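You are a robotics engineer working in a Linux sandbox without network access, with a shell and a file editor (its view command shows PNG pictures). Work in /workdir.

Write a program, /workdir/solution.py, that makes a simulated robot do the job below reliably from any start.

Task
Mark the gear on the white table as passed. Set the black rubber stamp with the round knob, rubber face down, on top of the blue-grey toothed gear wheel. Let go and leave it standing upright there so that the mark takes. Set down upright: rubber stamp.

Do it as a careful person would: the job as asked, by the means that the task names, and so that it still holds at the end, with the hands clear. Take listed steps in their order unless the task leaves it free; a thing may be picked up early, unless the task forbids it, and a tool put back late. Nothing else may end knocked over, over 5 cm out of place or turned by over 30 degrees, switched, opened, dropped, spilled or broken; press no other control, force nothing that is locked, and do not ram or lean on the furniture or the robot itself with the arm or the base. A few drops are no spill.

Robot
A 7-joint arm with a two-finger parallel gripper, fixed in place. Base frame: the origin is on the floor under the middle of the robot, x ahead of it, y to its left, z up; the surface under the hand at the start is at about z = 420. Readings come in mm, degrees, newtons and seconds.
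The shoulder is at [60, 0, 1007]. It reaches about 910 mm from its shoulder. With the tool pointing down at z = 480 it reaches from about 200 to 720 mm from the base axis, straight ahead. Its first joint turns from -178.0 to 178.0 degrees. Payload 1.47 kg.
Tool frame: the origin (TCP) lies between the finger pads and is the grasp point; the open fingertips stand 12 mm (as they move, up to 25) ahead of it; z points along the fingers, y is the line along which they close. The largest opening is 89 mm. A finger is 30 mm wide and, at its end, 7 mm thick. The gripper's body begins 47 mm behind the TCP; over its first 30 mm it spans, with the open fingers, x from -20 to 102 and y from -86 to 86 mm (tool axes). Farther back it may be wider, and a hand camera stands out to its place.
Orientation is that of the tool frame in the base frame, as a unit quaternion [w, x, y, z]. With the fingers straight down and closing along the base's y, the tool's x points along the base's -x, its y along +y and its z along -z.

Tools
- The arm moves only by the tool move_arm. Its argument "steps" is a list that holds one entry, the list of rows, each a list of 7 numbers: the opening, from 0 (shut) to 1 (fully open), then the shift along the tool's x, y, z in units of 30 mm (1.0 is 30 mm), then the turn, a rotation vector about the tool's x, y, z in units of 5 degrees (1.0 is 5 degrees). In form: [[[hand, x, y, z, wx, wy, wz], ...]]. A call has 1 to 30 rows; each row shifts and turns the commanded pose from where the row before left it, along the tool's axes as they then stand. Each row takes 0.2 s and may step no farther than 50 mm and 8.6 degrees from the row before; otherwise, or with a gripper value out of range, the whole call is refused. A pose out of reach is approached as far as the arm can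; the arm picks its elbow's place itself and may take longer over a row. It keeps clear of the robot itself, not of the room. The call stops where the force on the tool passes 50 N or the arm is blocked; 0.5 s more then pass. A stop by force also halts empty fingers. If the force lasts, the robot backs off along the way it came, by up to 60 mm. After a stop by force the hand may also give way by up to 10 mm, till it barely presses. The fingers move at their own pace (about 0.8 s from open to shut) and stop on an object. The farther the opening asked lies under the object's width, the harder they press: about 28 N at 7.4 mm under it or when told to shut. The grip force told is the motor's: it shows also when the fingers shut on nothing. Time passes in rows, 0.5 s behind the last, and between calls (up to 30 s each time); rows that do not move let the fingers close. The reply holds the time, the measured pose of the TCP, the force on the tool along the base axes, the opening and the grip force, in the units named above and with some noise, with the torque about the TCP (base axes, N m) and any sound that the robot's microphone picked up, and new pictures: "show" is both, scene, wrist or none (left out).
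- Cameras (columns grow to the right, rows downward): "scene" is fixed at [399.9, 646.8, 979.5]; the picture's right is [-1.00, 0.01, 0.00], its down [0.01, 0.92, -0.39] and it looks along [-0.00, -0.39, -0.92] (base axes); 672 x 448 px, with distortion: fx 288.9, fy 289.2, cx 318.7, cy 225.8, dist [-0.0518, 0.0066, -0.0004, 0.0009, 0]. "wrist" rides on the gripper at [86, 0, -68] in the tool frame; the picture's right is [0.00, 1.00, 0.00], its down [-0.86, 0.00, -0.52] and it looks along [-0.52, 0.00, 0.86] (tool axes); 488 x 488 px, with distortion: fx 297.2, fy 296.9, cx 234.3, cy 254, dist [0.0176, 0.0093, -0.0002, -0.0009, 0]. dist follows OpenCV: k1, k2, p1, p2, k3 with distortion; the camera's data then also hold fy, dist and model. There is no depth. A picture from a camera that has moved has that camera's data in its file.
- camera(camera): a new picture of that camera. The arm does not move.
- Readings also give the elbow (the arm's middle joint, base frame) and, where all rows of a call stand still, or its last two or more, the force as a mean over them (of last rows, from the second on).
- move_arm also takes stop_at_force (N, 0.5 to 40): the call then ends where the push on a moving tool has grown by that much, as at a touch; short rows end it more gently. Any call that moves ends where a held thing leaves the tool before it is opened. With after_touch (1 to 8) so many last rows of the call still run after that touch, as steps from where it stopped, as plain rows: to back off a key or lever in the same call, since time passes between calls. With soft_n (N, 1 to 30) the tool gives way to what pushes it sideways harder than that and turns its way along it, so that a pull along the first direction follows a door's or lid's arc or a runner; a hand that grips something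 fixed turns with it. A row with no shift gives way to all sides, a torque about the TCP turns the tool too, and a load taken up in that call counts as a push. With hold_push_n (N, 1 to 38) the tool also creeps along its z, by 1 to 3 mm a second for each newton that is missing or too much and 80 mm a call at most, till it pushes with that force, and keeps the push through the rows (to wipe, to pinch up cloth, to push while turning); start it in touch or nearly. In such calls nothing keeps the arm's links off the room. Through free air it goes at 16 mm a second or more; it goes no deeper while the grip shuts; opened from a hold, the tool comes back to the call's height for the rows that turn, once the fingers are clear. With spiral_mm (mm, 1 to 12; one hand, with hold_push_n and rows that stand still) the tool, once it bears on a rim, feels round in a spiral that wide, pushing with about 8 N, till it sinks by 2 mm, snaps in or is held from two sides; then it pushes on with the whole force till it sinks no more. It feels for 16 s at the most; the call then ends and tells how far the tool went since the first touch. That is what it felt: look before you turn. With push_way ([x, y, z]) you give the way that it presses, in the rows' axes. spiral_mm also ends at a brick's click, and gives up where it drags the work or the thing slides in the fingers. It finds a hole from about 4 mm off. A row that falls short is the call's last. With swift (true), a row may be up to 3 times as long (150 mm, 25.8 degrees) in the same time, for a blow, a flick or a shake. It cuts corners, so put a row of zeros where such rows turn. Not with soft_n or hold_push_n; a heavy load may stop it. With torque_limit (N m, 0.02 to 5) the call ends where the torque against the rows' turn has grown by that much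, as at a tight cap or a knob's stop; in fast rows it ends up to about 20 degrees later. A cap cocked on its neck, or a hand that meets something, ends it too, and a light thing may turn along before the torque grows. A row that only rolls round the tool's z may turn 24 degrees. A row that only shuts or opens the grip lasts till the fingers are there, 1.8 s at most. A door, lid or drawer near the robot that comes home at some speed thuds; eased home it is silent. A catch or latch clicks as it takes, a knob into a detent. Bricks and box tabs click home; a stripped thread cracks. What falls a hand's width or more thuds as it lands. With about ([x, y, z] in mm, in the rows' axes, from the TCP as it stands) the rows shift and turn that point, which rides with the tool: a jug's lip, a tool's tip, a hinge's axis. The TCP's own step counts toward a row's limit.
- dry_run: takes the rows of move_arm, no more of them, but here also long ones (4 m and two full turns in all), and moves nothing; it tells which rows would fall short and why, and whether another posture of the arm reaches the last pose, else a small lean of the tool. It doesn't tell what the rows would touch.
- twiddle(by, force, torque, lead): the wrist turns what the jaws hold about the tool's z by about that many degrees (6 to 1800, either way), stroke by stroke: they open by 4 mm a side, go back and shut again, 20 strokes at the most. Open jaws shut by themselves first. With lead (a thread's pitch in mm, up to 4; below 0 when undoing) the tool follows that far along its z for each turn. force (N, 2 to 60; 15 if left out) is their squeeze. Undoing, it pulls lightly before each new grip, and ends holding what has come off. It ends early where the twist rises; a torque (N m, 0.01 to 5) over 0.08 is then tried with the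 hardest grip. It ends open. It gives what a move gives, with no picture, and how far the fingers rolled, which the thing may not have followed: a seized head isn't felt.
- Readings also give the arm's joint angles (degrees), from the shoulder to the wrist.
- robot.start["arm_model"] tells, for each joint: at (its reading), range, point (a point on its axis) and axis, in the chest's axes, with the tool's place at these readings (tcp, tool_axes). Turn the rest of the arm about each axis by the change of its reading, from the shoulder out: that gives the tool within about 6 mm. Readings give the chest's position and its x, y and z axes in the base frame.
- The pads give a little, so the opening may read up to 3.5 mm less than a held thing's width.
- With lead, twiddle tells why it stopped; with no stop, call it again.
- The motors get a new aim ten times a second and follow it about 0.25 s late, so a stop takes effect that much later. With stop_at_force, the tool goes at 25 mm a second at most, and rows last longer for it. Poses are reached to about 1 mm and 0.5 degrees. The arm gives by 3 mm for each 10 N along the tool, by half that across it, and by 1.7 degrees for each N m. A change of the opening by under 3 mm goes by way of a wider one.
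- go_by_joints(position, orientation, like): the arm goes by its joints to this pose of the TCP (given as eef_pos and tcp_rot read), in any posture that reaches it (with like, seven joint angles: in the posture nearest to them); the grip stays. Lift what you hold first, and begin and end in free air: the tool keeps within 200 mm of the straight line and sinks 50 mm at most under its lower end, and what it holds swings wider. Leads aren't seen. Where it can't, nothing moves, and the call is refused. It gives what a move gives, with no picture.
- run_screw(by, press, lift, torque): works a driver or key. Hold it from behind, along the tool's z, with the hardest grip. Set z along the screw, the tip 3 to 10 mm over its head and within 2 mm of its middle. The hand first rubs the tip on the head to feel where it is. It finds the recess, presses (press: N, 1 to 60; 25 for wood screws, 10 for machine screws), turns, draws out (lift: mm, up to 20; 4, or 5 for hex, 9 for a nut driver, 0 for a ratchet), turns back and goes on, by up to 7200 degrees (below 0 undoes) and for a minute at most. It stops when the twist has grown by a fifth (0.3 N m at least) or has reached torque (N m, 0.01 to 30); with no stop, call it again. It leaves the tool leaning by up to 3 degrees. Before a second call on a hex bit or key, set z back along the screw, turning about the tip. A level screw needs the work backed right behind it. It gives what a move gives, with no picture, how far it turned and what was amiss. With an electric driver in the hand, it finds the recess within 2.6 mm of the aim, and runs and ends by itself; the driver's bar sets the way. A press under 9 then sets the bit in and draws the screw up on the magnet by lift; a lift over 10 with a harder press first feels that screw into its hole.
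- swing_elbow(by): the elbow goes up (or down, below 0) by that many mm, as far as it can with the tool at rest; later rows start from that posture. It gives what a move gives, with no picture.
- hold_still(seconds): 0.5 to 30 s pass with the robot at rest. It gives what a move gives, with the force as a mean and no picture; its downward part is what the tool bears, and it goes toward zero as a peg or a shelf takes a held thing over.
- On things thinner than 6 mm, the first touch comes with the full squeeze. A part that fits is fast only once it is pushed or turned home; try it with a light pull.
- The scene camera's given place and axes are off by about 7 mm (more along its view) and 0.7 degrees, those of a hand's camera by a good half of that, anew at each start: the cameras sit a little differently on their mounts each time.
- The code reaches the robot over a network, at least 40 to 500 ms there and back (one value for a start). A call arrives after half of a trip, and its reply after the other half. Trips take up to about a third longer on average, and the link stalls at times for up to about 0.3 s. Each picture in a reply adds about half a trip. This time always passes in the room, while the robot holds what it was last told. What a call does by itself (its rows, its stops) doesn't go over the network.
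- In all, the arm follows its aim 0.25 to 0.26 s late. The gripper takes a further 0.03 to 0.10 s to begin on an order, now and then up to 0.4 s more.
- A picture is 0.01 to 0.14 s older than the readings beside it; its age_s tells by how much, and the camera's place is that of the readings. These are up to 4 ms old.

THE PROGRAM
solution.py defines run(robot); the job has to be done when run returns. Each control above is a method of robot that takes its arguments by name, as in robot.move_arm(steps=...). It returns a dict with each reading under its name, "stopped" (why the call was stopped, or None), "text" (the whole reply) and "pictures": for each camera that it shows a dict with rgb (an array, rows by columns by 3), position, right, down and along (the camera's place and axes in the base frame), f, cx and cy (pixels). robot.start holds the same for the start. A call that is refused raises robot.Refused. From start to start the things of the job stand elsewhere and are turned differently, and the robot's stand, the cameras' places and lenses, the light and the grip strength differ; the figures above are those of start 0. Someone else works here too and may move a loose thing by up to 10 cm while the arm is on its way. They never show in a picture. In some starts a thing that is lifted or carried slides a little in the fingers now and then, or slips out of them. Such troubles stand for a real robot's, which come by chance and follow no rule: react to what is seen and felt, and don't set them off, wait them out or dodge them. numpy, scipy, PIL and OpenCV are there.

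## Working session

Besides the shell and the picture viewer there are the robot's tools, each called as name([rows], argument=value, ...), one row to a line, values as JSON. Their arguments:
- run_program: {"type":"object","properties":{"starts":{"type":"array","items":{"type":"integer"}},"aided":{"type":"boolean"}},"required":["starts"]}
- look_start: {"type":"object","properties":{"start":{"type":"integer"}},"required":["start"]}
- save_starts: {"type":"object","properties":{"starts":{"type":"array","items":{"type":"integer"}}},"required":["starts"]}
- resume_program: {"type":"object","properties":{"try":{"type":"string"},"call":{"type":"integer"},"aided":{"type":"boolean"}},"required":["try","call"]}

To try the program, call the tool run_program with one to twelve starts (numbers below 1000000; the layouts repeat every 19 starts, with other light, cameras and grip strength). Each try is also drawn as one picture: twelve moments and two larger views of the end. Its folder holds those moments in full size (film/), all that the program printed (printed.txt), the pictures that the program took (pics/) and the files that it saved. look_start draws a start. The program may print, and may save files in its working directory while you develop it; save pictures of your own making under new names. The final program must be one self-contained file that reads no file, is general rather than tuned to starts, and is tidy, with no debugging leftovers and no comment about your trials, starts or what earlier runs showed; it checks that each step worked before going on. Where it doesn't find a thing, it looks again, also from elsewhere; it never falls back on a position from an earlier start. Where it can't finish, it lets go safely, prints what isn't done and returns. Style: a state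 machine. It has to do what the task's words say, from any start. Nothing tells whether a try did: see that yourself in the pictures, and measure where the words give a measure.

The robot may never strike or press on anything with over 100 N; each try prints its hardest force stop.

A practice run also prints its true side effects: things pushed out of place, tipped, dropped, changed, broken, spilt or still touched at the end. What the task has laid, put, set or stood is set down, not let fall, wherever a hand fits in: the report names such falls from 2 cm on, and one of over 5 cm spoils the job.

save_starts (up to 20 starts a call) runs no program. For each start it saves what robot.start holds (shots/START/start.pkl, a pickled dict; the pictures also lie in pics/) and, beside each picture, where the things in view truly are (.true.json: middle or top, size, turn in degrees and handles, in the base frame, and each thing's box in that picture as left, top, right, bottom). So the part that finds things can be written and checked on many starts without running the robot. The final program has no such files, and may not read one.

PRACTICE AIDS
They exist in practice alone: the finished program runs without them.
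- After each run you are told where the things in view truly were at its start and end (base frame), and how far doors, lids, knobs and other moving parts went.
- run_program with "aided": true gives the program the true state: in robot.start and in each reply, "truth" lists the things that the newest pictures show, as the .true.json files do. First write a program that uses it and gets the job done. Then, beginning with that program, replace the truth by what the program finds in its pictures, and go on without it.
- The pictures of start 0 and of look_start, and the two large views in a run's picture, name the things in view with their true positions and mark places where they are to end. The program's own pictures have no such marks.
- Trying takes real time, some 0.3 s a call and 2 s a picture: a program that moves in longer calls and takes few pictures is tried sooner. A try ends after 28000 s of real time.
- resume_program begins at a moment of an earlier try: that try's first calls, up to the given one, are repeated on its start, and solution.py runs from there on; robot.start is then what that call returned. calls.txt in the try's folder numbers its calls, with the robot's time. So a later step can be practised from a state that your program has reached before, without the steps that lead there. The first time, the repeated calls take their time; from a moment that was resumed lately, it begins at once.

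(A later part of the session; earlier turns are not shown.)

```bash
cd /workdir && wc -l src/*.py && cat src/d_job.py
```

```text
   82 src/a_geometry.py
  332 src/b_vision.py
  111 src/c_arm.py
  361 src/d_job.py
  886 total


# ---------------------------------------------------------------- the job

TRAVEL_HEIGHT = 180.0                 # TCP over the table: clear of all things, and good for looking
CLEAR_HEIGHT = 290.0                  # TCP over the table for a wide view, and at the end
CARRY_HEIGHT = 45.0                   # the carried stamp's lowest point over the table
UPRIGHT = 8.0                         # a stamp that tilts more than this has toppled
CENTRED = 8.0                         # the stamp stands flat if it is this near the hub's middle
NARROW = 52.0                         # an opening that clears the knob, and things beside it too
LOOSE_SQUEEZE = 2.2                   # a squeeze at which the knob pivots between the pads
TOUCH = 3.0
MAX_STATES = 250

# Where to look for things: the camera, and the azimuth to which the hand goes first.
VIEWS = [("wrist", None), ("scene", None), ("wrist", 20), ("wrist", 55), ("scene", None),
         ("wrist", 90), ("wrist", -15), ("wrist", -50)]

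# Turns of the hand for one approach after another, should the fingers find no room.
SKEWS = [0, 0, 35, -35]


class State(Enum):
    SURVEY = auto()
    INSPECT_GEAR = auto()
    INSPECT_STAMP = auto()
    DESCEND = auto()
    GRIP = auto()
    LIFT = auto()
    CARRY = auto()
    ALIGN = auto()
    SET_DOWN = auto()
    VERIFY = auto()
    WITHDRAW = auto()
    TIP_UP = auto()
    SET_ASIDE = auto()
    RECOVER = auto()
    GIVE_UP = auto()
    END = auto()


class Setback(Exception):
    """A step did not work."""


def lean_for(distance):
    """The outward lean of the fingers with which the arm reaches that far."""
    return float(np.clip((distance - 660) / 4, 0, 30))


def finger_depth(axes):
    """How far below the TCP the fingers reach when they hold the knob."""
    return -(np.vstack(hand_parts(KNOB_WIDTH)) @ axes[2]).min()


def stands_on(stamp, gear):
    foot, knob = stamp.origin - gear.origin, stamp.place(KNOB) - gear.origin
    return max(radius(foot), radius(knob)) < CENTRED and abs(foot[2] - HUB_HEIGHT) < 10


class Job:
    """Each state is the method of its name: it returns the next state, or raises Setback."""

    def __init__(self, robot):
        self.arm = Arm(robot)
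        self.eyes = Eyes(self.arm)
        self.views = cycle(VIEWS)
        self.skews = cycle(SKEWS)
        self.table = TABLE_Z
        self.gear = None              # poses where last seen; None while unknown
        self.stamp = None
        self.held = None              # the stamp's pose in the tool frame, while it is gripped
        self.grip_axes = None
        self.clear_spot = None        # where the stamp stood at first

    def step(self, state):
        """Run one state, and tell the next."""
        try:
            return getattr(self, state.name.lower())()
        except (Setback, self.arm.robot.Refused) as reason:
            print(f"{state.name}: {reason}")
            return State.END if state is State.GIVE_UP else State.RECOVER

    # ---- states of the plain way

    def survey(self):
        """Find roughly what is unknown, from one view after another."""
        for camera, angle in islice(self.views, 2 * len(VIEWS)):
            if angle is not None:
                self.travel(Pose(attitude(angle, 25), polar(angle, 540, self.table + CLEAR_HEIGHT)))
            picture = self.eyes.look(camera)
            self.gear = self.gear or find_gear(picture, self.table)
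            self.stamp = self.stamp or find_stamp(picture, self.table)
            if self.gear and self.stamp:
                return State.INSPECT_GEAR
        print(f"The {'stamp' if self.gear else 'gear'} is nowhere to be seen.")
        return State.GIVE_UP

    def inspect_gear(self):
        self.hover(self.gear.origin)
        self.gear = find_gear(self.eyes.look(), self.table, self.gear)
        if not self.gear:
            raise Setback("the gear is not where it was seen")
        self.table = self.gear.origin[2]
        return State.INSPECT_STAMP

    def inspect_stamp(self):
        """See how the stamp rests, and choose a grip that the arm can reach."""
        self.hover(self.stamp.place(KNOB))
        self.see_stamp()
        if self.clear_spot is None:
            self.clear_spot = self.stamp.origin
        for axes in self.possible_grips(next(self.skews)):
            self.grip_axes = axes
            if self.arm.can_reach(self.grip_pose(110), self.grip_pose(0)):
                return State.DESCEND
        raise Setback("the stamp is out of reach")

    def descend(self):
        """Bring the open fingers round the knob, looking again on the way."""
        self.go(self.grip_pose(110))
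        if self.toppled:
            self.arm.set_opening(NARROW)
        for clearance in (55, 0, 0, 0):
            self.go(self.grip_pose(clearance), step=10, stop_at_force=2 * TOUCH)
            self.see_stamp()
            error = np.linalg.norm(self.grip_pose(clearance).origin - self.arm.tool.origin)
            if error > 15:
                raise Setback("the stamp has moved")
            if clearance == 0 and error < 4:
                return State.GRIP
        raise Setback("the fingers do not settle round the knob")

    def grip(self):
        self.arm.set_opening(SHUT)
        if not self.arm.holding or abs(self.arm.width - KNOB_WIDTH) > 4:
            raise Setback("the fingers did not close on the knob")
        held = self.arm.tool.inverse() @ self.stamp
        self.held = held.shifted([0.0, -held.place(KNOB)[1], 0.0])
        self.skews = cycle(SKEWS)
        return State.TIP_UP if self.lies_in_the_open else State.LIFT

    def lift(self):
        """Raise the stamp just over the other things; go on to the gear if this grip allows it."""
        rise = max(self.table + CARRY_HEIGHT - lowest_point(self.carried), 0.0)
        self.go(self.arm.tool.shifted(rise * UP), step=12)
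        if self.gear and not self.toppled and self.can_set_down(self.over_gear()):
            return State.CARRY
        return State.SET_ASIDE

    def carry(self):
        self.go(self.over_gear(), step=16)
        return State.ALIGN

    def align(self):
        """Centre the rubber face over the hub, as the camera sees it now."""
        for _ in range(6):
            if self.see_offset_from_hub() < 2.5:
                return State.SET_DOWN
            self.go(self.over_gear(), step=16)
        raise Setback("the stamp does not settle over the hub")

    def set_down(self):
        self.touch_down()
        if self.see_offset_from_hub() > CENTRED - 2:
            raise Setback("the stamp is off the hub's middle")
        self.let_go()
        self.stamp = Pose(self.stamp.axes, at_height(self.stamp.origin, self.table + HUB_HEIGHT))
        return State.VERIFY

    def verify(self):
        """With the hand clear, see that the stamp stays upright on the hub."""
        spot = self.gear.origin
        for back in (0, 70):
            self.hover(polar(azimuth(spot), radius(spot) - back))
            self.arm.stay(rows=5)
            picture = self.eyes.look()
            gear, stamp = find_gear(picture, self.table, self.gear), find_stamp(picture, self.table, self.stamp)
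            if gear and stamp and stands_on(stamp, gear):
                return State.WITHDRAW
        self.gear, self.stamp = gear, stamp
        raise Setback("the stamp is not seen upright on the hub")

    def withdraw(self):
        self.arm.move(Pose(self.arm.tool.axes, at_height(self.arm.tool.origin, self.table + CLEAR_HEIGHT)))
        print("Done: the stamp stands upright on the gear.")
        return State.END

    # ---- states for when something has gone wrong

    def tip_up(self):
        """Stand a lying stamp up: the knob pivots in a loose grip, on an arc about the rubber's edge."""
        self.loosen_grip()
        start, lying = self.arm.tool, self.stamp
        heading = azimuth(lying.origin - lying.place(KNOB))
        lever = np.hypot(KNOB[2], np.abs(lying.axes[2, :2]) @ RUBBER)
        angles = np.radians([-35, -23, -11, 0, 12])
        advances = lever * (np.sin(angles) - np.sin(angles[0]))
        rises = lever * np.cos(angles) - KNOB_WIDTH / 2 - 2
        self.arm.move(*(start.shifted(polar(heading, *shift)) for shift in zip(advances, rises)), step=4)
        self.let_go()
        return State.INSPECT_STAMP

    def set_aside(self):
        """Put the stamp down on the clear spot, or as near to it as this grip reaches, to grip it anew."""
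        tool, here = self.arm.tool, self.carried.place(MIDDLE)
        for share in (1.0, 0.7, 0.4):
            spot = here + share * (self.clear_spot - here)
            goal = tool.turned((azimuth(spot) - azimuth(here)) * UP, here).shifted(at_height(spot - here, 0.0))
            if self.can_set_down(goal):
                self.go(goal, step=16)
                break
        self.touch_down()
        self.let_go()
        return State.INSPECT_GEAR if self.gear else State.SURVEY

    def recover(self):
        """Go on from what the hand holds and what is still known."""
        self.arm.stay(rows=2)
        if self.held and self.arm.holding:
            return State.LIFT
        self.let_go()
        return State.INSPECT_STAMP if self.gear and self.stamp else State.SURVEY

    def give_up(self):
        print("Not done: the stamp could not be seen to stand upright on the gear.")
        if self.held and self.arm.holding:
            self.feel_down()
        self.let_go()
        return State.END

    # ---- motions

    def go(self, goal, **options):
        arrived = self.arm.move(goal, **options)
        self.check_grip()
        if not arrived:
            raise Setback(self.arm.readings["stopped"] or "the arm does not reach that far")

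    def rise(self):
        tool = self.arm.tool
        if tool.origin[2] < self.table + TRAVEL_HEIGHT - 15:
            self.go(Pose(tool.axes, at_height(tool.origin, self.table + TRAVEL_HEIGHT)), step=20)

    def travel(self, goal):
        self.rise()
        self.go(goal)

    def hover(self, point):
        angle, distance = azimuth(point), np.clip(radius(point), 350, 780)
        self.travel(Pose(attitude(angle, lean_for(distance)), polar(angle, distance, self.table + TRAVEL_HEIGHT)))

    def feel_down(self):
        """Lower the hand as far as the first touch, at most until the fingers reach the table's height."""
        tool = self.arm.tool
        lowest = at_height(tool.origin, self.table + finger_depth(tool.axes) - 2)
        self.arm.move(Pose(tool.axes, lowest), step=2, stop_at_force=TOUCH)

    def touch_down(self):
        """Lower the held stamp until it bears on something and sinks no farther."""
        for _ in range(4):
            height = self.arm.tool.origin[2]
            self.feel_down()
            self.check_grip()
            if not self.arm.readings["stopped"]:
                break
            if height - self.arm.tool.origin[2] < 3:
                return
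        raise Setback("the stamp does not touch down")

    def loosen_grip(self):
        opening = self.arm.width - 1.0
        for _ in range(8):
            self.arm.set_opening(opening)
            self.arm.stay()
            excess = self.arm.readings["gripper_force"] - LOOSE_SQUEEZE
            if abs(excess) < 0.8:
                return
            opening += 0.15 * excess
        raise Setback("the grip does not loosen as it should")

    def let_go(self):
        """Open just enough to clear the knob, rise, and then open fully."""
        if self.held:
            self.stamp, self.held = self.carried, None
        self.arm.set_opening(max(self.arm.opening, NARROW))
        if self.arm.width < NARROW - 6:
            raise Setback("the fingers do not open")
        self.rise()
        self.arm.set_opening(OPEN)

    # ---- senses

    def check_grip(self):
        if self.held and not self.arm.holding:
            raise Setback("the stamp has slipped out of the fingers")

    def see_stamp(self):
        self.stamp = find_stamp(self.eyes.look(), self.table, self.stamp)
        if not self.stamp:
            raise Setback("the stamp is not where it was seen")

    def see_offset_from_hub(self):
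        """How far the held stamp's rubber face is beside the middle of the gear, which it partly hides."""
        picture = self.eyes.look()
        self.check_grip()
        self.gear = find_gear(picture, self.table, self.gear, least_hits=0.45)
        if not self.gear:
            self.gear = find_gear(self.eyes.look("scene"), self.table)
            raise Setback("the gear is not under the stamp")
        return radius(self.carried.origin - self.gear.origin)

    # ---- poses

    @property
    def toppled(self):
        return self.stamp.tilt > UPRIGHT

    @property
    def lies_in_the_open(self):
        knob_on_table = abs(self.stamp.place(KNOB)[2] - self.table - KNOB_WIDTH / 2) < 4
        return knob_on_table and radius(self.stamp.place(MIDDLE) - self.gear.origin) > 110

    @property
    def carried(self):
        return self.arm.tool @ self.held

    def possible_grips(self, skew):
        """Tool axes for gripping the knob, the steeper ones first; across the stamp if it has toppled."""
        knob = self.stamp.place(KNOB)
        if self.toppled:
            lean = lean_for(radius(knob))
            twist = wrap(2 * (azimuth(self.stamp.origin - knob) - azimuth(knob) + skew)) / 2
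        else:
            lean, twist = lean_for(max(radius(knob), radius(self.gear.origin) + 35)), skew
        return [attitude(azimuth(knob), lean + more) @ turn(-twist * UP) for more in (0, 7, 14, 21)]

    def grip_pose(self, clearance):
        """The tool at the knob, raised by clearance; the fingers keep off what a toppled stamp lies on."""
        rise = finger_depth(self.grip_axes) + 4 - KNOB_WIDTH / 2 if self.toppled else 2.0
        return Pose(self.grip_axes, self.stamp.place(KNOB) + (rise + clearance) * UP)

    def over_gear(self):
        """The tool pose that holds the stamp upright over the gear's middle, with the camera outward."""
        up = self.held.axes[:, 2]
        ahead = np.cross([0.0, -1.0, 0.0], up)
        ahead /= np.linalg.norm(ahead)
        axes = turn(azimuth(self.gear.origin) * UP) @ np.array([ahead, np.cross(up, ahead), up])
        return Pose(axes, at_height(self.gear.origin, self.table + CARRY_HEIGHT) - axes @ self.held.origin)

    def can_set_down(self, above):
        return self.arm.can_reach(above, above.shifted(-CARRY_HEIGHT * UP))


def run(robot):
    job, state = Job(robot), State.SURVEY
    for _ in range(MAX_STATES):
        state = job.step(state)
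        if state is State.END:
            return
    job.step(State.GIVE_UP)
```

```bash
cd /workdir && cat src/a_geometry.py src/c_arm.py && cat build.sh && cat dev/wrap.py dev/scn_topple.py
```

```text
"""Stand the rubber stamp upright on the hub of the gear wheel.

The stamp and the gear are found by fitting their outlines to camera pictures.
A state machine looks, grips, carries, sets down and checks each step.
Lengths are in mm, angles in degrees, forces in N, places in the base frame.
"""
from dataclasses import dataclass
from enum import Enum, auto
from itertools import cycle, islice, product
from typing import Callable

import cv2
import numpy as np
from scipy.spatial.transform import Rotation

TABLE_Z = 420.0                       # rough table height; close views measure it
HUB_HEIGHT = 26.0                     # top of the gear's hub over the table
KNOB = np.array([0.0, 0.0, 60.0])     # middle of the knob, from the middle of the rubber face
MIDDLE = np.array([0.0, 0.0, 39.0])   # middle of the whole stamp
RUBBER = np.array([28.5, 12.5])       # half the rubber face's length and width
KNOB_WIDTH = 31.0
UP = np.array([0.0, 0.0, 1.0])


# ---------------------------------------------------------------- geometry

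def turn(vector):
    """Rotation matrix of a rotation vector."""
    return Rotation.from_rotvec(vector, degrees=True).as_matrix()


def turn_vector(matrix):
    return Rotation.from_matrix(matrix).as_rotvec(degrees=True)


def wrap(angle):
    return (angle + 180.0) % 360.0 - 180.0


def azimuth(point):
    return float(np.degrees(np.arctan2(point[1], point[0])))


def radius(point):
    return float(np.hypot(point[0], point[1]))


def polar(angle, distance, height=0.0):
    return turn(angle * UP) @ [distance, 0.0, height]


def at_height(point, height):
    return np.array([point[0], point[1], height])


@dataclass(frozen=True)
class Pose:
    axes: np.ndarray
    origin: np.ndarray

    def place(self, points):
        return points @ self.axes.T + self.origin

    def __matmul__(self, other):
        return Pose(self.axes @ other.axes, self.place(other.origin))

    def inverse(self):
        return Pose(self.axes.T, -self.axes.T @ self.origin)

    def shifted(self, shift):
        return Pose(self.axes, self.origin + shift)

    def turned(self, vector, pivot):
        rotation = turn(vector)
        return Pose(rotation @ self.axes, rotation @ (self.origin - pivot) + pivot)

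    @property
    def tilt(self):
        """Angle between the pose's z and the vertical."""
        return float(np.degrees(np.arccos(np.clip(self.axes[2, 2], -1.0, 1.0))))




# ---------------------------------------------------------------- the arm

FINGERS_DOWN = np.diag([1.0, -1.0, -1.0])
ROW_SHIFT, ROW_TURN, ROWS_PER_CALL = 30.0, 5.0, 30
SHUT, OPEN = 0.0, 89.0                # openings of the fingers


def attitude(heading, lean=0.0):
    """Tool axes with the camera toward heading, and the fingers leaning that way from straight down."""
    return turn(heading * UP) @ turn([0.0, -lean, 0.0]) @ FINGERS_DOWN


def to_cylinder(pose):
    """A tool pose as azimuth, radius, height, twist from the radial heading, and swing from the vertical."""
    _, _, z, w = Rotation.from_matrix(pose.axes @ FINGERS_DOWN).as_quat()
    heading, angle = np.degrees(2 * np.arctan2(z, w)), azimuth(pose.origin)
    swing = turn_vector(turn(-heading * UP) @ pose.axes @ FINGERS_DOWN)
    return np.array([angle, radius(pose.origin), pose.origin[2], wrap(heading - angle), *swing])


def from_cylinder(values):
    return Pose(turn((values[0] + values[3]) * UP) @ turn(values[4:]) @ FINGERS_DOWN, polar(*values[:3]))


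class Arm:
    """Moves the tool on arcs round the robot's column, and keeps the newest readings."""

    def __init__(self, robot):
        self.robot = robot
        self.readings = robot.start
        self.opening = OPEN

    @property
    def tool(self):
        w, x, y, z = self.readings["tcp_rot"]
        return Pose(Rotation.from_quat([x, y, z, w]).as_matrix(), np.array(self.readings["eef_pos"], float))

    @property
    def width(self):
        return self.readings["grip_width"]

    @property
    def holding(self):
        return self.opening == SHUT and self.width > 8 and self.readings["gripper_force"] > 8

    def rows(self, goals, step, turn_step):
        """Rows through the goals, on a way that keeps the wrist off the end of its last joint."""
        pose, here = self.tool, to_cylinder(self.tool)
        roll = self.readings["joint angles"][6]
        here[3] = wrap(here[3] + roll) - roll
        rows = []
        for goal in goals:
            way = to_cylinder(goal) - here
            way[0] = wrap(way[0])
            length = np.linalg.norm([np.radians(way[0]) * (here[1] + max(way[1], 0)), way[1], way[2]])
            angle = np.linalg.norm([way[0] + way[3], *way[4:]])
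            count = int(max(length / step, angle / turn_step)) + 1
            for _ in range(count):
                here = here + way / count
                change = pose.inverse() @ from_cylinder(here)
                rows.append([self.opening / OPEN, *(change.origin / ROW_SHIFT).tolist(),
                             *(turn_vector(change.axes) / ROW_TURN).tolist()])
                pose = pose @ change
        return rows

    def can_reach(self, *goals):
        return not self.robot.dry_run(steps=[self.rows(goals, 100.0, 20.0)]).get("would fall short")

    def move(self, *goals, step=35.0, **options):
        """Go through the goals; tells whether the tool got to the last one without a stop."""
        rows = self.rows(goals, step, 7.5)
        for first in range(0, len(rows), ROWS_PER_CALL):
            part = rows[first:first + ROWS_PER_CALL]
            self.readings = self.robot.move_arm(steps=[part], show="none", **options)
            if self.readings["stopped"] or "out of reach" in self.readings["text"]:
                break
        error = self.tool.inverse() @ goals[-1]
        there = np.linalg.norm(error.origin) < 8 and np.linalg.norm(turn_vector(error.axes)) < 4
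        return there and not self.readings["stopped"]

    def stay(self, rows=1, show="none"):
        self.readings = self.robot.move_arm(steps=[[[self.opening / OPEN] + [0.0] * 6] * rows], show=show)

    def set_opening(self, opening):
        self.opening = opening
        self.stay(rows=3)


class Eyes:
    """Takes pictures, and corrects the wrist camera's place by where it sees the open fingers."""

    def __init__(self, arm):
        self.arm = arm
        self.errors = []

    def look(self, camera="wrist"):
        self.arm.stay(show=camera)
        shot, tool = self.arm.readings["pictures"][camera], self.arm.tool
        if camera == "scene":
            return Picture(shot, doubt=12.0)
        error = camera_error(shot, tool, self.arm.width) if self.arm.opening == OPEN else None
        if error is not None:
            self.errors.append(error)
        if self.errors:
            picture = Picture(shot, doubt=0.0, shift=tool.axes @ np.median(self.errors, axis=0))
        else:
            picture = Picture(shot, doubt=4.0)
        picture.hide([tool.place(part) for part in hand_parts(self.arm.width)])
        return picture
#!/bin/bash
# build.sh [extra dev files]: concatenates the sources into solution.py
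cd /workdir && cat src/a_geometry.py src/b_vision.py src/c_arm.py src/d_job.py "$@" > solution.py && python -c "import ast;ast.parse(open('solution.py').read())" && wc -l solution.py


# ================= development wrapper =================
import pickle, time
_run = run
_LOG = []
_STATE = ['']
_FITS = []


class _Robot:
    def __init__(s, r):
        s.r = r; s.start = r.start; s.Refused = r.Refused
        _LOG.append(dict(r.start, state='start'))

    def dry_run(s, **k):
        d = s.r.dry_run(**k)
        if d.get('would fall short'): _p('   dry: short')
        return d

    def move_arm(s, **k):
        r = s.r.move_arm(**k)
        _LOG.append(dict(r, state=_STATE[0]))
        T = {t['name']: t for t in r.get('truth', [])}; t = T.get('rubber stamp'); g = T.get('drive gear')
        _p('  ', r['clock'], len(k['steps'][0]), k.get('show', '')[:1], np.round(r['eef_pos']).astype(int), 'w', r['grip_width'], r['gripper_force'], 'F', r['contact_force'],
           'q', np.round(r['joint angles']).astype(int), t and ('S', t['centre'], t['yaw'], t['tilt']) or '', g and ('G', g['centre']) or '', (r['stopped'] or '')[:60], 'SHORT' if 'out of reach' in r['text'] else '',
           [l for l in r['text'].split('\n') if 'sound' in l or 'heard' in l] or '')
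        return r


def _p(*a):
    print(*a, file=_TRACE, flush=True)


def _spy(name, shape, dz):
    f = globals()[name]
    def g(picture, *a, **k):
        a = a + tuple(k.values())
        t = time.time(); pose = f(picture, *a); t = time.time() - t
        if pose is None: _p('      ', name, None, '%.1fs' % t)
        else:
            j = judge(picture, shape, pose)
            _p('      ', name, pose.place(np.array([0, 0, dz])).round(1), 'yaw %.0f tilt %.1f h%.2f m%.2f b%.2f %.1fs' % (azimuth(pose.axes[:, 0]), pose.tilt, j.hits, j.misses, j.blueness, t),
               'SLID' if name.startswith('follow') and pose is not a[0] else '')
        _LOG[-1].setdefault('fits', []).append((name, None if pose is None else (pose.axes, pose.origin), picture.position, [(x.axes, x.origin) if isinstance(x, Pose) else x for x in a]))
        return pose
    globals()[name] = g


def _state(name):
    f = getattr(Job, name)
    def g(self):
        _STATE[0] = name; _p(name.upper())
        try: return f(self)
        except Exception as e: _p('!!', repr(e)); raise
    setattr(Job, name, g)


def run(robot):
    global _TRACE
    _TRACE = open('trace.txt', 'w'); np.set_printoptions(suppress=True)
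    _spy('find_gear', GEAR, 13); _spy('find_stamp', STAMP, 39)
    for s in State:
        if s is not State.END: _state(s.name.lower())
    try:
        globals().get('_dev_run', _run)(_Robot(robot))
    finally:
        pickle.dump(_LOG, open('log.pkl', 'wb'))


def _dev_run(robot):
    rng = np.random.default_rng(int(abs(robot.start['pictures']['scene']['position'][0]) * 1000))
    def once(self):
        Job.carry = carry
        pads = [t['centre'] for r in _LOG for t in r.get('truth', []) if t['name'] == 'ink pad']
        home = self.carried.origin
        for _ in range(60):
            kind = rng.random()
            centre = self.gear.origin if kind < .45 or (kind < .65 and not pads) else np.array(pads[-1]) if kind < .65 else home
            spot = centre + polar(azimuth(home - centre) + rng.uniform(-80, 80), rng.uniform(45, 135))
            if centre is home: spot = home + rng.uniform(0, .6) * (self.gear.origin - home)
            way = azimuth(centre - spot) + rng.uniform(-100, 100) if centre is not home else rng.uniform(0, 360)
            if radius(spot) < 500 or radius(spot + polar(way, 80)) < 470: continue
            g = self.gear; self.gear = Pose(g.axes, spot); goal = self.over_gear(); self.gear = g
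            stamp = goal @ self.held
            tilted = goal.turned(polar(way + 90, rng.uniform(34, 46)), stamp.origin)
            tilted = tilted.shifted((self.table + 30 - lowest_point(tilted @ self.held)) * UP)
            if self.arm.can_reach(goal, tilted): break
        else:
            return carry(self)
        _p('DEV TOPPLE at', round(kind, 2), (spot - centre).round(), 'way', round(way))
        self.go(goal, step=30)
        self.go(tilted, step=30)
        self.arm.set_opening(OPEN)
        raise Setback('dev topple')
    carry = Job.carry
    Job.carry = once
    _run(robot)
```

```bash
cd /workdir && ls; ls tries 2>/dev/null | tail -12; cat dev/short.sh; cat dev/tr.sh; cat dev/summ.py
```

```text
build.sh
dev
pics
runs
shots
solution.py
src
start0
#!/bin/bash
/workdir/dev/tr.sh $1 | grep -v -E "^RECOVER|dry:" | sed -E "s/stopped in row [0-9]+: the //; s/\('S', //" | cut -c1-110
#!/bin/bash
# short trace
sed -E "s/ q \[[^]]*\]//; s/ F \[[^]]*\]//; s/\('G'.*433.0\]\)//; s/\.0([],])/\1/g; s/  +/ /g" /workdir/runs/$1/trace.txt | cut -c1-150
import sys,glob,re,pickle,numpy as np
for d in sorted(sum([glob.glob(f'/workdir/runs/{a}_*') for a in sys.argv[1:]],[])):
    try: L=pickle.load(open(d+'/log.pkl','rb'))
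    except Exception as e: print(d,'no log'); continue
    T={}; moved=[]; slides=[]; ref=None
    for r in L:
        now={t['name']:t for t in r.get('truth',[])}
        for n,t in now.items():
            if n in T and n in('drive gear','ink pad') and np.linalg.norm(np.subtract(t['centre'],T[n]['centre']))>2: moved.append((n[:5],r['state'],np.subtract(t['centre'],T[n]['centre'])[:2].tolist()))
            if n in T and n=='rubber stamp' and r['grip_width']>80 and r['state'] in('inspect_gear','inspect_stamp','descend','survey','verify') and np.linalg.norm(np.subtract(t['centre'],T[n]['centre']))>3: moved.append(('stamp',r['state'],np.subtract(t['centre'],T[n]['centre']).tolist()))
        T.update(now); s=now.get('rubber stamp')
        if s and r['gripper_force']>8 and r['grip_width']>8:
            rel=np.array(s['centre'])-r['eef_pos']
            if r['state']=='grip': ref=rel
            elif ref is not None and r['state'] in('align','set_down') and r.get('pictures') and (np.linalg.norm(rel-ref)>4.5 or s['tilt']>3): slides.append(((rel-ref).round().tolist(),s['tilt'],r['grip_width']))
    tr=open(d+'/trace.txt').read()
    mh={k:min([float(x) for x in re.findall(k+r' \[.*? h([\d.]+)',tr)[1:]] or [9]) for k in('find_gear','find_stamp')}
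    s,g=T.get('rubber stamp'),T.get('drive gear')
    print(d[14:],s and g and (np.subtract(s['centre'],g['centre']).tolist(),s['tilt']),'minhits',list(mh.values()),'None',tr.count('None'),'SLID',tr.count('SLID'),'SHORT',tr.count('SHORT'),[x[11:60] for x in re.findall('!! .*',tr)],moved or '',slides[:2] or '')
```

```bash
cd /workdir && cat src/b_vision.py
```

```text
# ---------------------------------------------------------------- shapes

@dataclass(frozen=True)
class Shape:
    """A union of convex parts that shows dark against the table in one channel of a picture."""
    parts: list
    channel: str
    pivot: np.ndarray
    trusted: Callable = lambda points: np.ones(len(points), bool)
    notch: float = 0.0                # notches up to this width are bridged in the outline


def lathe(*rings, sides=24):
    angles = np.linspace(0.0, 2 * np.pi, sides, endpoint=False)
    return np.array([(r * np.cos(a), r * np.sin(a), z) for z, r in rings for a in angles])


def slab(*layers):
    return np.array([(i * x, j * y, z) for z, x, y in layers for i in (-1, 1) for j in (-1, 1)])


def stamp_parts():
    """The dark parts of the stamp: the white label on one long side is left out of the block."""
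    block = slab((0, *RUBBER), (4.7, 30.7, 11.8), (4.7, 27.5, 15), (13.7, 30.7, 11.8),
                 (13.7, 27.5, 15), (14.3, 28.8, 13.1))
    behind_label = np.minimum(block, [np.inf, 6.0, np.inf])
    above_label = np.maximum(block, [-np.inf, -np.inf, 13.0])
    beside_label = np.maximum(block, [26.3, -np.inf, -np.inf])
    neck = lathe((13, 7.5), (41, 7.5))
    knob = lathe((41, 7.8), (50, 12.4), (58, 15.8), (67, 14.6), (72.8, 12.6), (78, 0))
    return [behind_label, above_label, beside_label, beside_label * [-1, 1, 1], neck, knob]


STAMP = Shape(parts=stamp_parts(), channel="light", pivot=KNOB)
GEAR = Shape(parts=[lathe((0, 50.4), (22.5, 50.4), sides=48)],
             channel="warm", pivot=np.zeros(3), notch=9.0)


def open_fingers(opening):
    """The ends of both open fingers, in the tool frame."""
    pad = [(x, -0.4, z) for x in (-13.2, 13.2) for z in (10.4, -22)]
    back = [(15.3, y, z) for y in (1.6, 7.4) for z in (10.8, -22)]
    finger = np.array(pad + back) + [0, opening / 2, 0]
    return Shape(parts=[finger, finger * [1, -1, 1]], channel="light", pivot=np.zeros(3),
                 trusted=lambda p: (p[:, 2] > 2) | ((p[:, 2] > -18) & (p[:, 0] < -13)))


def hand_parts(opening):
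    """Convex parts that enclose the fingers and their links, in the tool frame."""
    half, tip = opening / 2, np.interp(opening, [0, 31, 60, 89], [26, 24, 20, 12.5])
    finger = [(x, half + y, tip - z) for x in (-15, 17) for y, z in ((-1.5, 0), (9, 0), (-1.5, 40), (14, 40))]
    link = [(x, y, z) for x in (-15, 19)
            for y, z in ((half + 3, tip - 36), (half + 24, tip - 36), (14, -60), (70, -60))]
    return [np.array(part) * [1, side, 1] for part in (finger, link) for side in (-1, 1)]


# ---------------------------------------------------------------- pictures

class Picture:
    """A camera's picture, scaled so that the white table is about 1 in each channel.

    doubt is how far the camera may be from its given place; shift corrects that place.
    """

    def __init__(self, shot, doubt, shift=0.0):
        self.doubt = doubt
        self.position = np.asarray(shot["position"], float) + shift
        self.axes = np.array([shot["right"], shot["down"], shot["along"]], float)
        self.focal = np.array([shot["f"], shot.get("fy", shot["f"])])
        self.centre = np.array([shot["cx"], shot["cy"]])
        self.distortion = shot.get("dist", np.zeros(5))
        rgb = cv2.GaussianBlur(np.asarray(shot["rgb"], np.float32), (0, 0), 0.7)
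        low, high = np.percentile(rgb[..., 0], [85, 98])
        white = np.median(rgb[(rgb[..., 0] >= low) & (rgb[..., 0] <= high)], axis=0)
        red, green, blue = cv2.split(rgb / np.maximum(white, 1))
        self.channels = {"light": np.maximum(green, blue),
                         "warm": np.maximum(2 * red - blue, 0),
                         "blue": (blue + 0.03) / (red + 0.03)}

    def project(self, points):
        local = (points - self.position) @ self.axes.T
        depth = np.maximum(local[..., 2], 1e-3)
        x, y = np.clip(local[..., 0] / depth, -2, 2), np.clip(local[..., 1] / depth, -2, 2)
        k1, k2, p1, p2, k3 = self.distortion
        r2 = x * x + y * y
        gain = 1 + r2 * (k1 + r2 * (k2 + r2 * k3))
        bent = np.stack([x * gain + 2 * p1 * x * y + p2 * (r2 + 2 * x * x),
                         y * gain + p1 * (r2 + 2 * y * y) + 2 * p2 * x * y], axis=-1)
        return bent * self.focal + self.centre

    def scale(self, point):
        """Pixels per mm at a point."""
        return self.focal[0] / max((point - self.position) @ self.axes[2], 50.0)

    def sample(self, channel, pixels):
        """Values at a 2-D array of pixels; NaN outside the picture."""
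        return cv2.remap(self.channels[channel], pixels.astype(np.float32), None, cv2.INTER_LINEAR,
                         borderMode=cv2.BORDER_CONSTANT, borderValue=np.nan)

    def hide(self, parts):
        """Blank what these convex parts cover."""
        covered = np.zeros(self.channels["light"].shape, np.uint8)
        for part in parts:
            cv2.fillConvexPoly(covered, cv2.convexHull(np.round(self.project(part)).astype(np.int32)), 1)
        for channel in self.channels.values():
            channel[covered > 0] = np.nan

    def along_ray(self, point, height):
        """The point at that height on the line of sight through a point."""
        ray = point - self.position
        return self.position + ray * (height - self.position[2]) / ray[2]


# ---------------------------------------------------------------- outline fitting

FAR_FIRST, NEAR_ONLY = (9, 6, 4, 3, 2, 2), (3, 2, 2)     # how far edges are sought, round by round


@dataclass(frozen=True)
class Fit:
    pose: Pose
    hits: float                       # share of the outline that lies on an edge
    misses: float                     # share that the picture contradicts
    blueness: float                   # blue over red just inside the outline

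    @property
    def score(self):
        return self.hits - self.misses


def outline(picture, shape, pose):
    """Points of the shape that lie on its outline, with their pixels and outward normals."""
    spacing = max(2.0 * picture.scale(pose.origin), 1.5)
    hulls = []
    for part in shape.parts:
        pixels = picture.project(pose.place(part))
        order = cv2.convexHull(pixels.astype(np.float32), returnPoints=False)[:, 0]
        sides = np.roll(pixels[order], -1, axis=0) - pixels[order]
        lengths = np.hypot(*sides.T) + 1e-9
        hulls.append((part[order], pixels[order], sides[:, ::-1] * [1, -1] / lengths[:, None], lengths))
    found = []
    for index, (corners, pixels, normals, lengths) in enumerate(hulls):
        ends = np.cumsum(lengths)
        marks = np.arange(spacing / 2, ends[-1], spacing)
        side = np.searchsorted(ends, marks)
        share = ((ends[side] - marks) / lengths[side])[:, None]
        after = (side + 1) % len(lengths)
        points = corners[side] * share + corners[after] * (1 - share)
        spots = pixels[side] * share + pixels[after] * (1 - share)
        keep = shape.trusted(points)
        for other, (_, other_pixels, other_normals, _) in enumerate(hulls):
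            beyond = (spots @ other_normals.T - (other_pixels * other_normals).sum(1)).max(1)
            keep &= beyond > (0.1 if other < index else -0.1)
        found.append((points[keep], spots[keep], normals[side][keep]))
    return [np.vstack(column) for column in zip(*found)]


def profiles(picture, shape, pose, pixels, normals, offsets):
    """The shape's channel across the outline, at the given offsets in pixels."""
    across = pixels[:, None] + normals[:, None] * offsets[:, None]
    tangents = normals[:, None, ::-1] * [1, -1] * shape.notch * picture.scale(pose.origin)
    shares = np.linspace(-0.5, 0.5, 7) if shape.notch else [0.0]
    return np.min([picture.sample(shape.channel, across + s * tangents) for s in shares], axis=0)


def find_edges(picture, shape, pose, pixels, normals, reach):
    """Offset of the best dark-to-light edge on each normal, and whether it is a clear one."""
    offsets = np.arange(-reach - 2.5, reach + 2.75, 0.5)
    values = profiles(picture, shape, pose, pixels, normals, offsets)
    slope = np.nan_to_num(values[:, 6:-2] - values[:, 2:-6])
    offsets = offsets[4:-4]
    best = 1 + np.argmax((slope * (1 - 0.4 * (offsets / reach) ** 2))[:, 1:-1], axis=1)
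    rows = np.arange(len(best))
    before, peak, after = (slope[rows, best + k] for k in (-1, 0, 1))
    vertex = 0.5 * (before - after) / np.minimum(before - 2 * peak + after, -1e-6)
    inside, outside = values[rows, best], values[rows, best + 8]
    clear = (outside - inside > 0.08) & (inside < 0.78 * outside)
    return offsets[best] + 0.5 * np.clip(vertex, -1, 1), clear


def judge(picture, shape, pose):
    """How well the picture bears out the shape at this pose."""
    points, pixels, normals = outline(picture, shape, pose)
    if len(points) < 12:
        return Fit(pose, 0.0, 1.0, 0.0)
    scale = picture.scale(pose.place(shape.pivot))
    tolerance = max(1.1 * scale, 1.0) + (0.6 if shape.notch else 0.0)
    offsets, clear = find_edges(picture, shape, pose, pixels, normals, 2.5 * tolerance)
    hit = clear & (np.abs(offsets) < tolerance)
    inside, outside = profiles(picture, shape, pose, pixels, normals, np.array([-1.0, 2.0]) * tolerance).T
    miss = ~hit & ((inside > 0.6) | (outside > 0.75))
    tint = picture.sample("blue", (pixels - normals * 8 * scale)[:, None])[hit, 0]
    tint = tint[np.isfinite(tint)]
    return Fit(pose, hit.mean(), miss.mean(), float(np.median(tint)) if len(tint) else 0.0)


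def refine(picture, shape, guess, play, reaches=FAR_FIRST):
    """Pull a guessed pose onto the picture's edges.

    play is how far the guess may be off: the shift along and the turn about the base's x, y, z.
    """
    pivot = guess.place(shape.pivot)
    change, pose = np.zeros(6), guess
    stiffness = 1 / (np.square(play) + np.square([picture.doubt] * 3 + [1e-3] * 3))
    for reach in reaches:
        points, pixels, normals = outline(picture, shape, pose)
        if len(points) < 12:
            break
        reach = max(reach * picture.scale(pivot), 2.0)
        offsets, clear = find_edges(picture, shape, pose, pixels, normals, reach)
        places = pose.place(points)
        arms = np.radians(places - pose.place(shape.pivot))
        motions = [*np.eye(3), *(np.cross(axis, arms) for axis in np.eye(3))]
        level = picture.project(places)
        jacobian = np.stack([((picture.project(places + 0.1 * motion) - level) * normals).sum(1) / 0.1
                             for motion in motions], axis=1)
        step = np.zeros(6)
        for _ in range(3):
            weights = 0.25 * clear / (1 + ((offsets - jacobian @ step) / (0.4 * reach)) ** 2) ** 2
            weighted = jacobian.T * weights
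            step = np.linalg.solve(weighted @ jacobian + np.diag(stiffness),
                                   weighted @ offsets - stiffness * change)
        change += step
        pose = guess.turned(change[3:], pivot).shifted(change[:3])
    return judge(picture, shape, pose)


NEAR_SHIFTS = np.array([(x, y, 0) for x, y in product(range(-40, 41, 4), repeat=2) if np.hypot(x, y) <= 40])


def rough_match(picture, shape, pose):
    """The contrast across a guessed outline after the best shift along the table, and the shifted pose."""
    points, pixels, normals = (column[::3] for column in outline(picture, shape, pose))
    if len(points) < 6:
        return -1.0, pose
    slopes = picture.project(pose.place(points)[:, None] + np.eye(3)) - pixels[:, None]
    moved = pixels[:, None] + NEAR_SHIFTS @ slopes
    margin = normals[:, None] * max(3.5 * picture.scale(pose.place(shape.pivot)), 1.5)
    contrast = picture.sample(shape.channel, moved + margin) - picture.sample(shape.channel, moved - margin)
    contrast = np.minimum(np.nan_to_num(contrast), 0.25).mean(axis=0)
    return contrast.max(), pose.shifted(NEAR_SHIFTS[contrast.argmax()])


def dark_spots(picture, channel, height, size, count):
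    """Places within reach, at that height, where a dark spot of that radius shows on a light ground."""
    cell = size / 4
    line = np.arange(-900, 900, cell)
    grid = np.dstack([*np.meshgrid(line, line), np.full((len(line),) * 2, height)])
    plan = np.nan_to_num(picture.sample(channel, picture.project(grid)), nan=0.6)
    distance = np.hypot(*np.mgrid[-8:9, -8:9])
    disc, ring = distance <= 3, (distance >= 5.5) & (distance <= 8)
    middle, around = (cv2.filter2D(plan, -1, mask / mask.sum()) for mask in (disc, ring))
    contrast = around - middle
    peaks = (contrast == cv2.dilate(contrast, np.ones((11, 11)))) & (contrast > 0.12)
    peaks &= np.abs(np.hypot(grid[..., 0], grid[..., 1]) - 575) < 325
    return grid[peaks][np.argsort(-contrast[peaks])[:count]]


# ---------------------------------------------------------------- finding the things

GEAR_PLAY = np.array([40.0, 40.0, 4.0, 0.0, 0.0, 0.0])
STAMP_PLAY = np.array([40.0, 40.0, 6.0, 2.0, 2.0, 30.0])
HALF_TURN = Pose(turn(180 * UP), np.zeros(3))
SURE = 0.8                            # a fit with this score ends a search

# How the stamp may rest: its turn from upright, and the height of its lowest point over the table.
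RESTS = [([0, 0, 0], 0), ([0, 0, 0], HUB_HEIGHT), ([89, 0, 0], 0), ([0, 107, 0], 0), ([20, 0, 0], 5),
         ([0, 20, 0], 0), ([0, 45, 0], 0), ([65, 0, 0], 0), ([110, 0, 0], 0), ([89, 0, 0], 20)]


def best_of(fits):
    return max(fits, key=lambda fit: fit.score, default=None)


def find_gear(picture, table, expected=None, least_hits=0.68):
    """The gear's pose (origin under its middle), or None."""
    guesses = [Pose(np.eye(3), at_height(spot, table))
               for spot in dark_spots(picture, GEAR.channel, table + 15, 45, 6)]
    guesses = [rough_match(picture, GEAR, guess)[1] for guess in guesses]
    guesses += [expected] if expected else []
    fits = [refine(picture, GEAR, guess, GEAR_PLAY) for guess in guesses]
    best = best_of(fit for fit in fits if fit.hits > least_hits and fit.misses < 0.1 and 1.15 < fit.blueness < 2.7)
    return best and best.pose


def lowest_point(stamp):
    return stamp.place(np.vstack(STAMP.parts))[:, 2].min()


def stamp_guesses(picture, spots, lean, height):
    """The poses with that lean and height of the lowest point that best match the dark spots."""
    matches = []
    for heading in range(0, 360 if any(lean) else 180, 15):
        rest = Pose(turn(heading * UP) @ turn(lean), np.zeros(3))
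        rest = rest.shifted((height - lowest_point(rest)) * UP)
        middle = rest.place(MIDDLE)
        matches += [rough_match(picture, STAMP, rest.shifted(picture.along_ray(spot, middle[2]) - middle))
                    for spot in spots]
    return [guess for _, guess in sorted(matches, key=lambda match: -match[0])[:6]]


def fit_stamp(picture, guess):
    """Fits near a guess, with the label on either side."""
    near = best_of(refine(picture, STAMP, guess, STAMP_PLAY, reaches) for reaches in (FAR_FIRST, NEAR_ONLY)).pose
    fits = [refine(picture, STAMP, pose, STAMP_PLAY, NEAR_ONLY) for pose in (near, near @ HALF_TURN)]
    return [fit for fit in fits if fit.misses < 0.2 and fit.blueness < 1.9]


def find_stamp(picture, table, expected=None):
    """The stamp's pose (origin in the middle of its rubber face), or None.

    Less of its outline has to show if it is just where it was expected.
    """
    def plausible(fit):
        as_expected = expected and np.linalg.norm(fit.pose.place(KNOB) - expected.place(KNOB)) < 10
        return fit.hits > (0.5 if as_expected else 0.72)

    best = best_of(filter(plausible, fit_stamp(picture, expected))) if expected else None
    spots = dark_spots(picture, STAMP.channel, table + 35, 16, 8)
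    for lean, height in RESTS:
        if best and best.score > SURE:
            break
        guesses = stamp_guesses(picture, spots, lean, table + height)
        fits = [fit for guess in guesses for fit in fit_stamp(picture, guess)]
        best = best_of(filter(plausible, fits + ([best] if best else [])))
    return best and best.pose


def camera_error(shot, tool, opening):
    """How far the wrist camera sits from its given place (tool axes), told by the open fingers."""
    fit = refine(Picture(shot, 0.0), open_fingers(opening), tool, np.array([6.0, 6.0, 6.0, 0.0, 0.0, 0.0]))
    return tool.axes.T @ (tool.origin - fit.pose.origin) if fit.score > SURE else None
```

```bash
cd /workdir && ls runs | tail -12; for r in $(ls runs | grep -E "^01[4-9]"); do echo == $r; awk '/^TIP_UP/{p=1;print;next} /^[A-Z]/{p=0} p' runs/$r/trace.txt | sed -E "s/ q \[[^]]*\]//; s/ F \[[^]]*\]//; s/\('G'.*433.0\]\)//" | cut -c1-130 | head -16; done
```

```text
012_start60
012_start61
012_start62
012_start63
012_start64
013_start53
014_start63
015_start54
016_start53
017_start63
018_start53
019_start61
== 014_start63
== 015_start54
== 016_start53
== 017_start63
TIP_UP
   61.4 3 n [400 368 448] w 31.6 1.5 ('S', [410.0, 386.0, 436.0], -28.0, 89)    
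   62.2 1 n [400 368 448] w 31.6 1.8 ('S', [410.0, 386.0, 436.0], -28.0, 89)    
   68.1 24 n [421 410 491] w 30.5 0.0 ('S', [414.0, 396.0, 436.0], -28.0, 89)    
   69.5 3 n [421 410 491] w 51.9 0.0 ('S', [414.0, 396.0, 436.0], -28.0, 89)    
   71.4 6 n [422 409 600] w 51.9 0.1 ('S', [414.0, 396.0, 436.0], -28.0, 89)    
   73.0 3 n [422 410 600] w 88.2 0.0 ('S', [414.0, 396.0, 436.0], -28.0, 89)    
== 018_start53
TIP_UP
   80.2 3 n [484 278 449] w 31.8 1.3 ('S', [479.0, 297.0, 436.0], -164.0, 89)    
   81.2 1 n [484 278 449] w 31.8 1.8 ('S', [479.0, 297.0, 436.0], -164.0, 89)    
   86.7 24 n [472 323 492] w 31.8 1.7 ('S', [470.0, 333.0, 459.0], -164.0, 36)    
   88.4 3 n [472 323 492] w 52.5 0.1 ('S', [476.0, 312.0, 436.0], -164.0, 89)    
   90.5 6 n [473 324 600] w 52.5 0.1 ('S', [476.0, 312.0, 436.0], -164.0, 89)    
   92.5 3 n [472 324 600] w 88.9 0.1 ('S', [476.0, 312.0, 436.0], -164.0, 89)    
TIP_UP
   126.2 3 n [481 292 448] w 31.7 0.7 ('S', [476.0, 312.0, 436.0], -164.0, 89)    
   127.1 1 n [481 292 448] w 31.7 1.0 ('S', [476.0, 312.0, 436.0], -164.0, 89)    
   128.4 3 n [481 292 448] w 31.7 1.3 ('S', [475.0, 312.0, 436.0], -164.0, 89)    
   129.4 1 n [481 292 448] w 31.7 1.2 ('S', [475.0, 312.0, 436.0], -164.0, 89)    
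   130.8 3 n [481 292 448] w 31.7 0.5 ('S', [475.0, 312.0, 436.0], -164.0, 89)    
   131.7 1 n [481 292 448] w 31.7 1.0 ('S', [475.0, 312.0, 436.0], -164.0, 89)    
   133.2 3 n [481 292 448] w 31.7 3.6 ('S', [475.0, 312.0, 436.0], -164.0, 89)    
   134.2 1 n [481 292 448] w 31.7 3.6 ('S', [475.0, 312.0, 436.0], -164.0, 89)    
== 019_start61
TIP_UP
   60.5 3 n [252 328 450] w 31.6 2.3 ('S', [265.0, 342.0, 443.0], -131.0, 108)    
   61.3 1 n [252 328 450] w 31.6 2.3 ('S', [265.0, 342.0, 443.0], -131.0, 108)    
   67.2 26 n [284 368 496] w 31.6 2.4 ('S', [294.0, 379.0, 467.0], 49.0, 52)    
   68.8 3 n [284 368 496] w 52.2 0.1 ('S', [257.0, 337.0, 443.0], -131.0, 108)    
   70.7 6 n [283 369 602] w 52.2 0.0 ('S', [257.0, 337.0, 443.0], -131.0, 108)    
   72.3 3 n [284 369 602] w 89.0 0.0 ('S', [257.0, 337.0, 443.0], -131.0, 108)    
TIP_UP
   94.3 3 n [243 323 450] w 31.8 1.5 ('S', [256.0, 337.0, 443.0], -132.0, 108)    
   95.2 1 n [243 323 450] w 31.8 1.1 ('S', [256.0, 337.0, 443.0], -132.0, 108)    
   96.4 3 n [243 323 450] w 31.8 1.8 ('S', [256.0, 337.0, 443.0], -132.0, 108)    
   97.3 1 n [243 323 450] w 31.8 1.6 ('S', [256.0, 337.0, 443.0], -132.0, 108)    
   103.1 26 n [276 362 495] w 31.8 1.7 ('S', [287.0, 374.0, 467.0], 48.0, 53)    
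   104.6 3 n [276 362 495] w 52.1 0.1 ('S', [249.0, 332.0, 443.0], -132.0, 108)    
   106.6 6 n [275 361 601] w 52.1 0.0 ('S', [249.0, 332.0, 443.0], -132.0, 108)    
   108.2 3 n [275 361 601] w 88.8 0.0 ('S', [249.0, 332.0, 443.0], -132.0, 108)    
```

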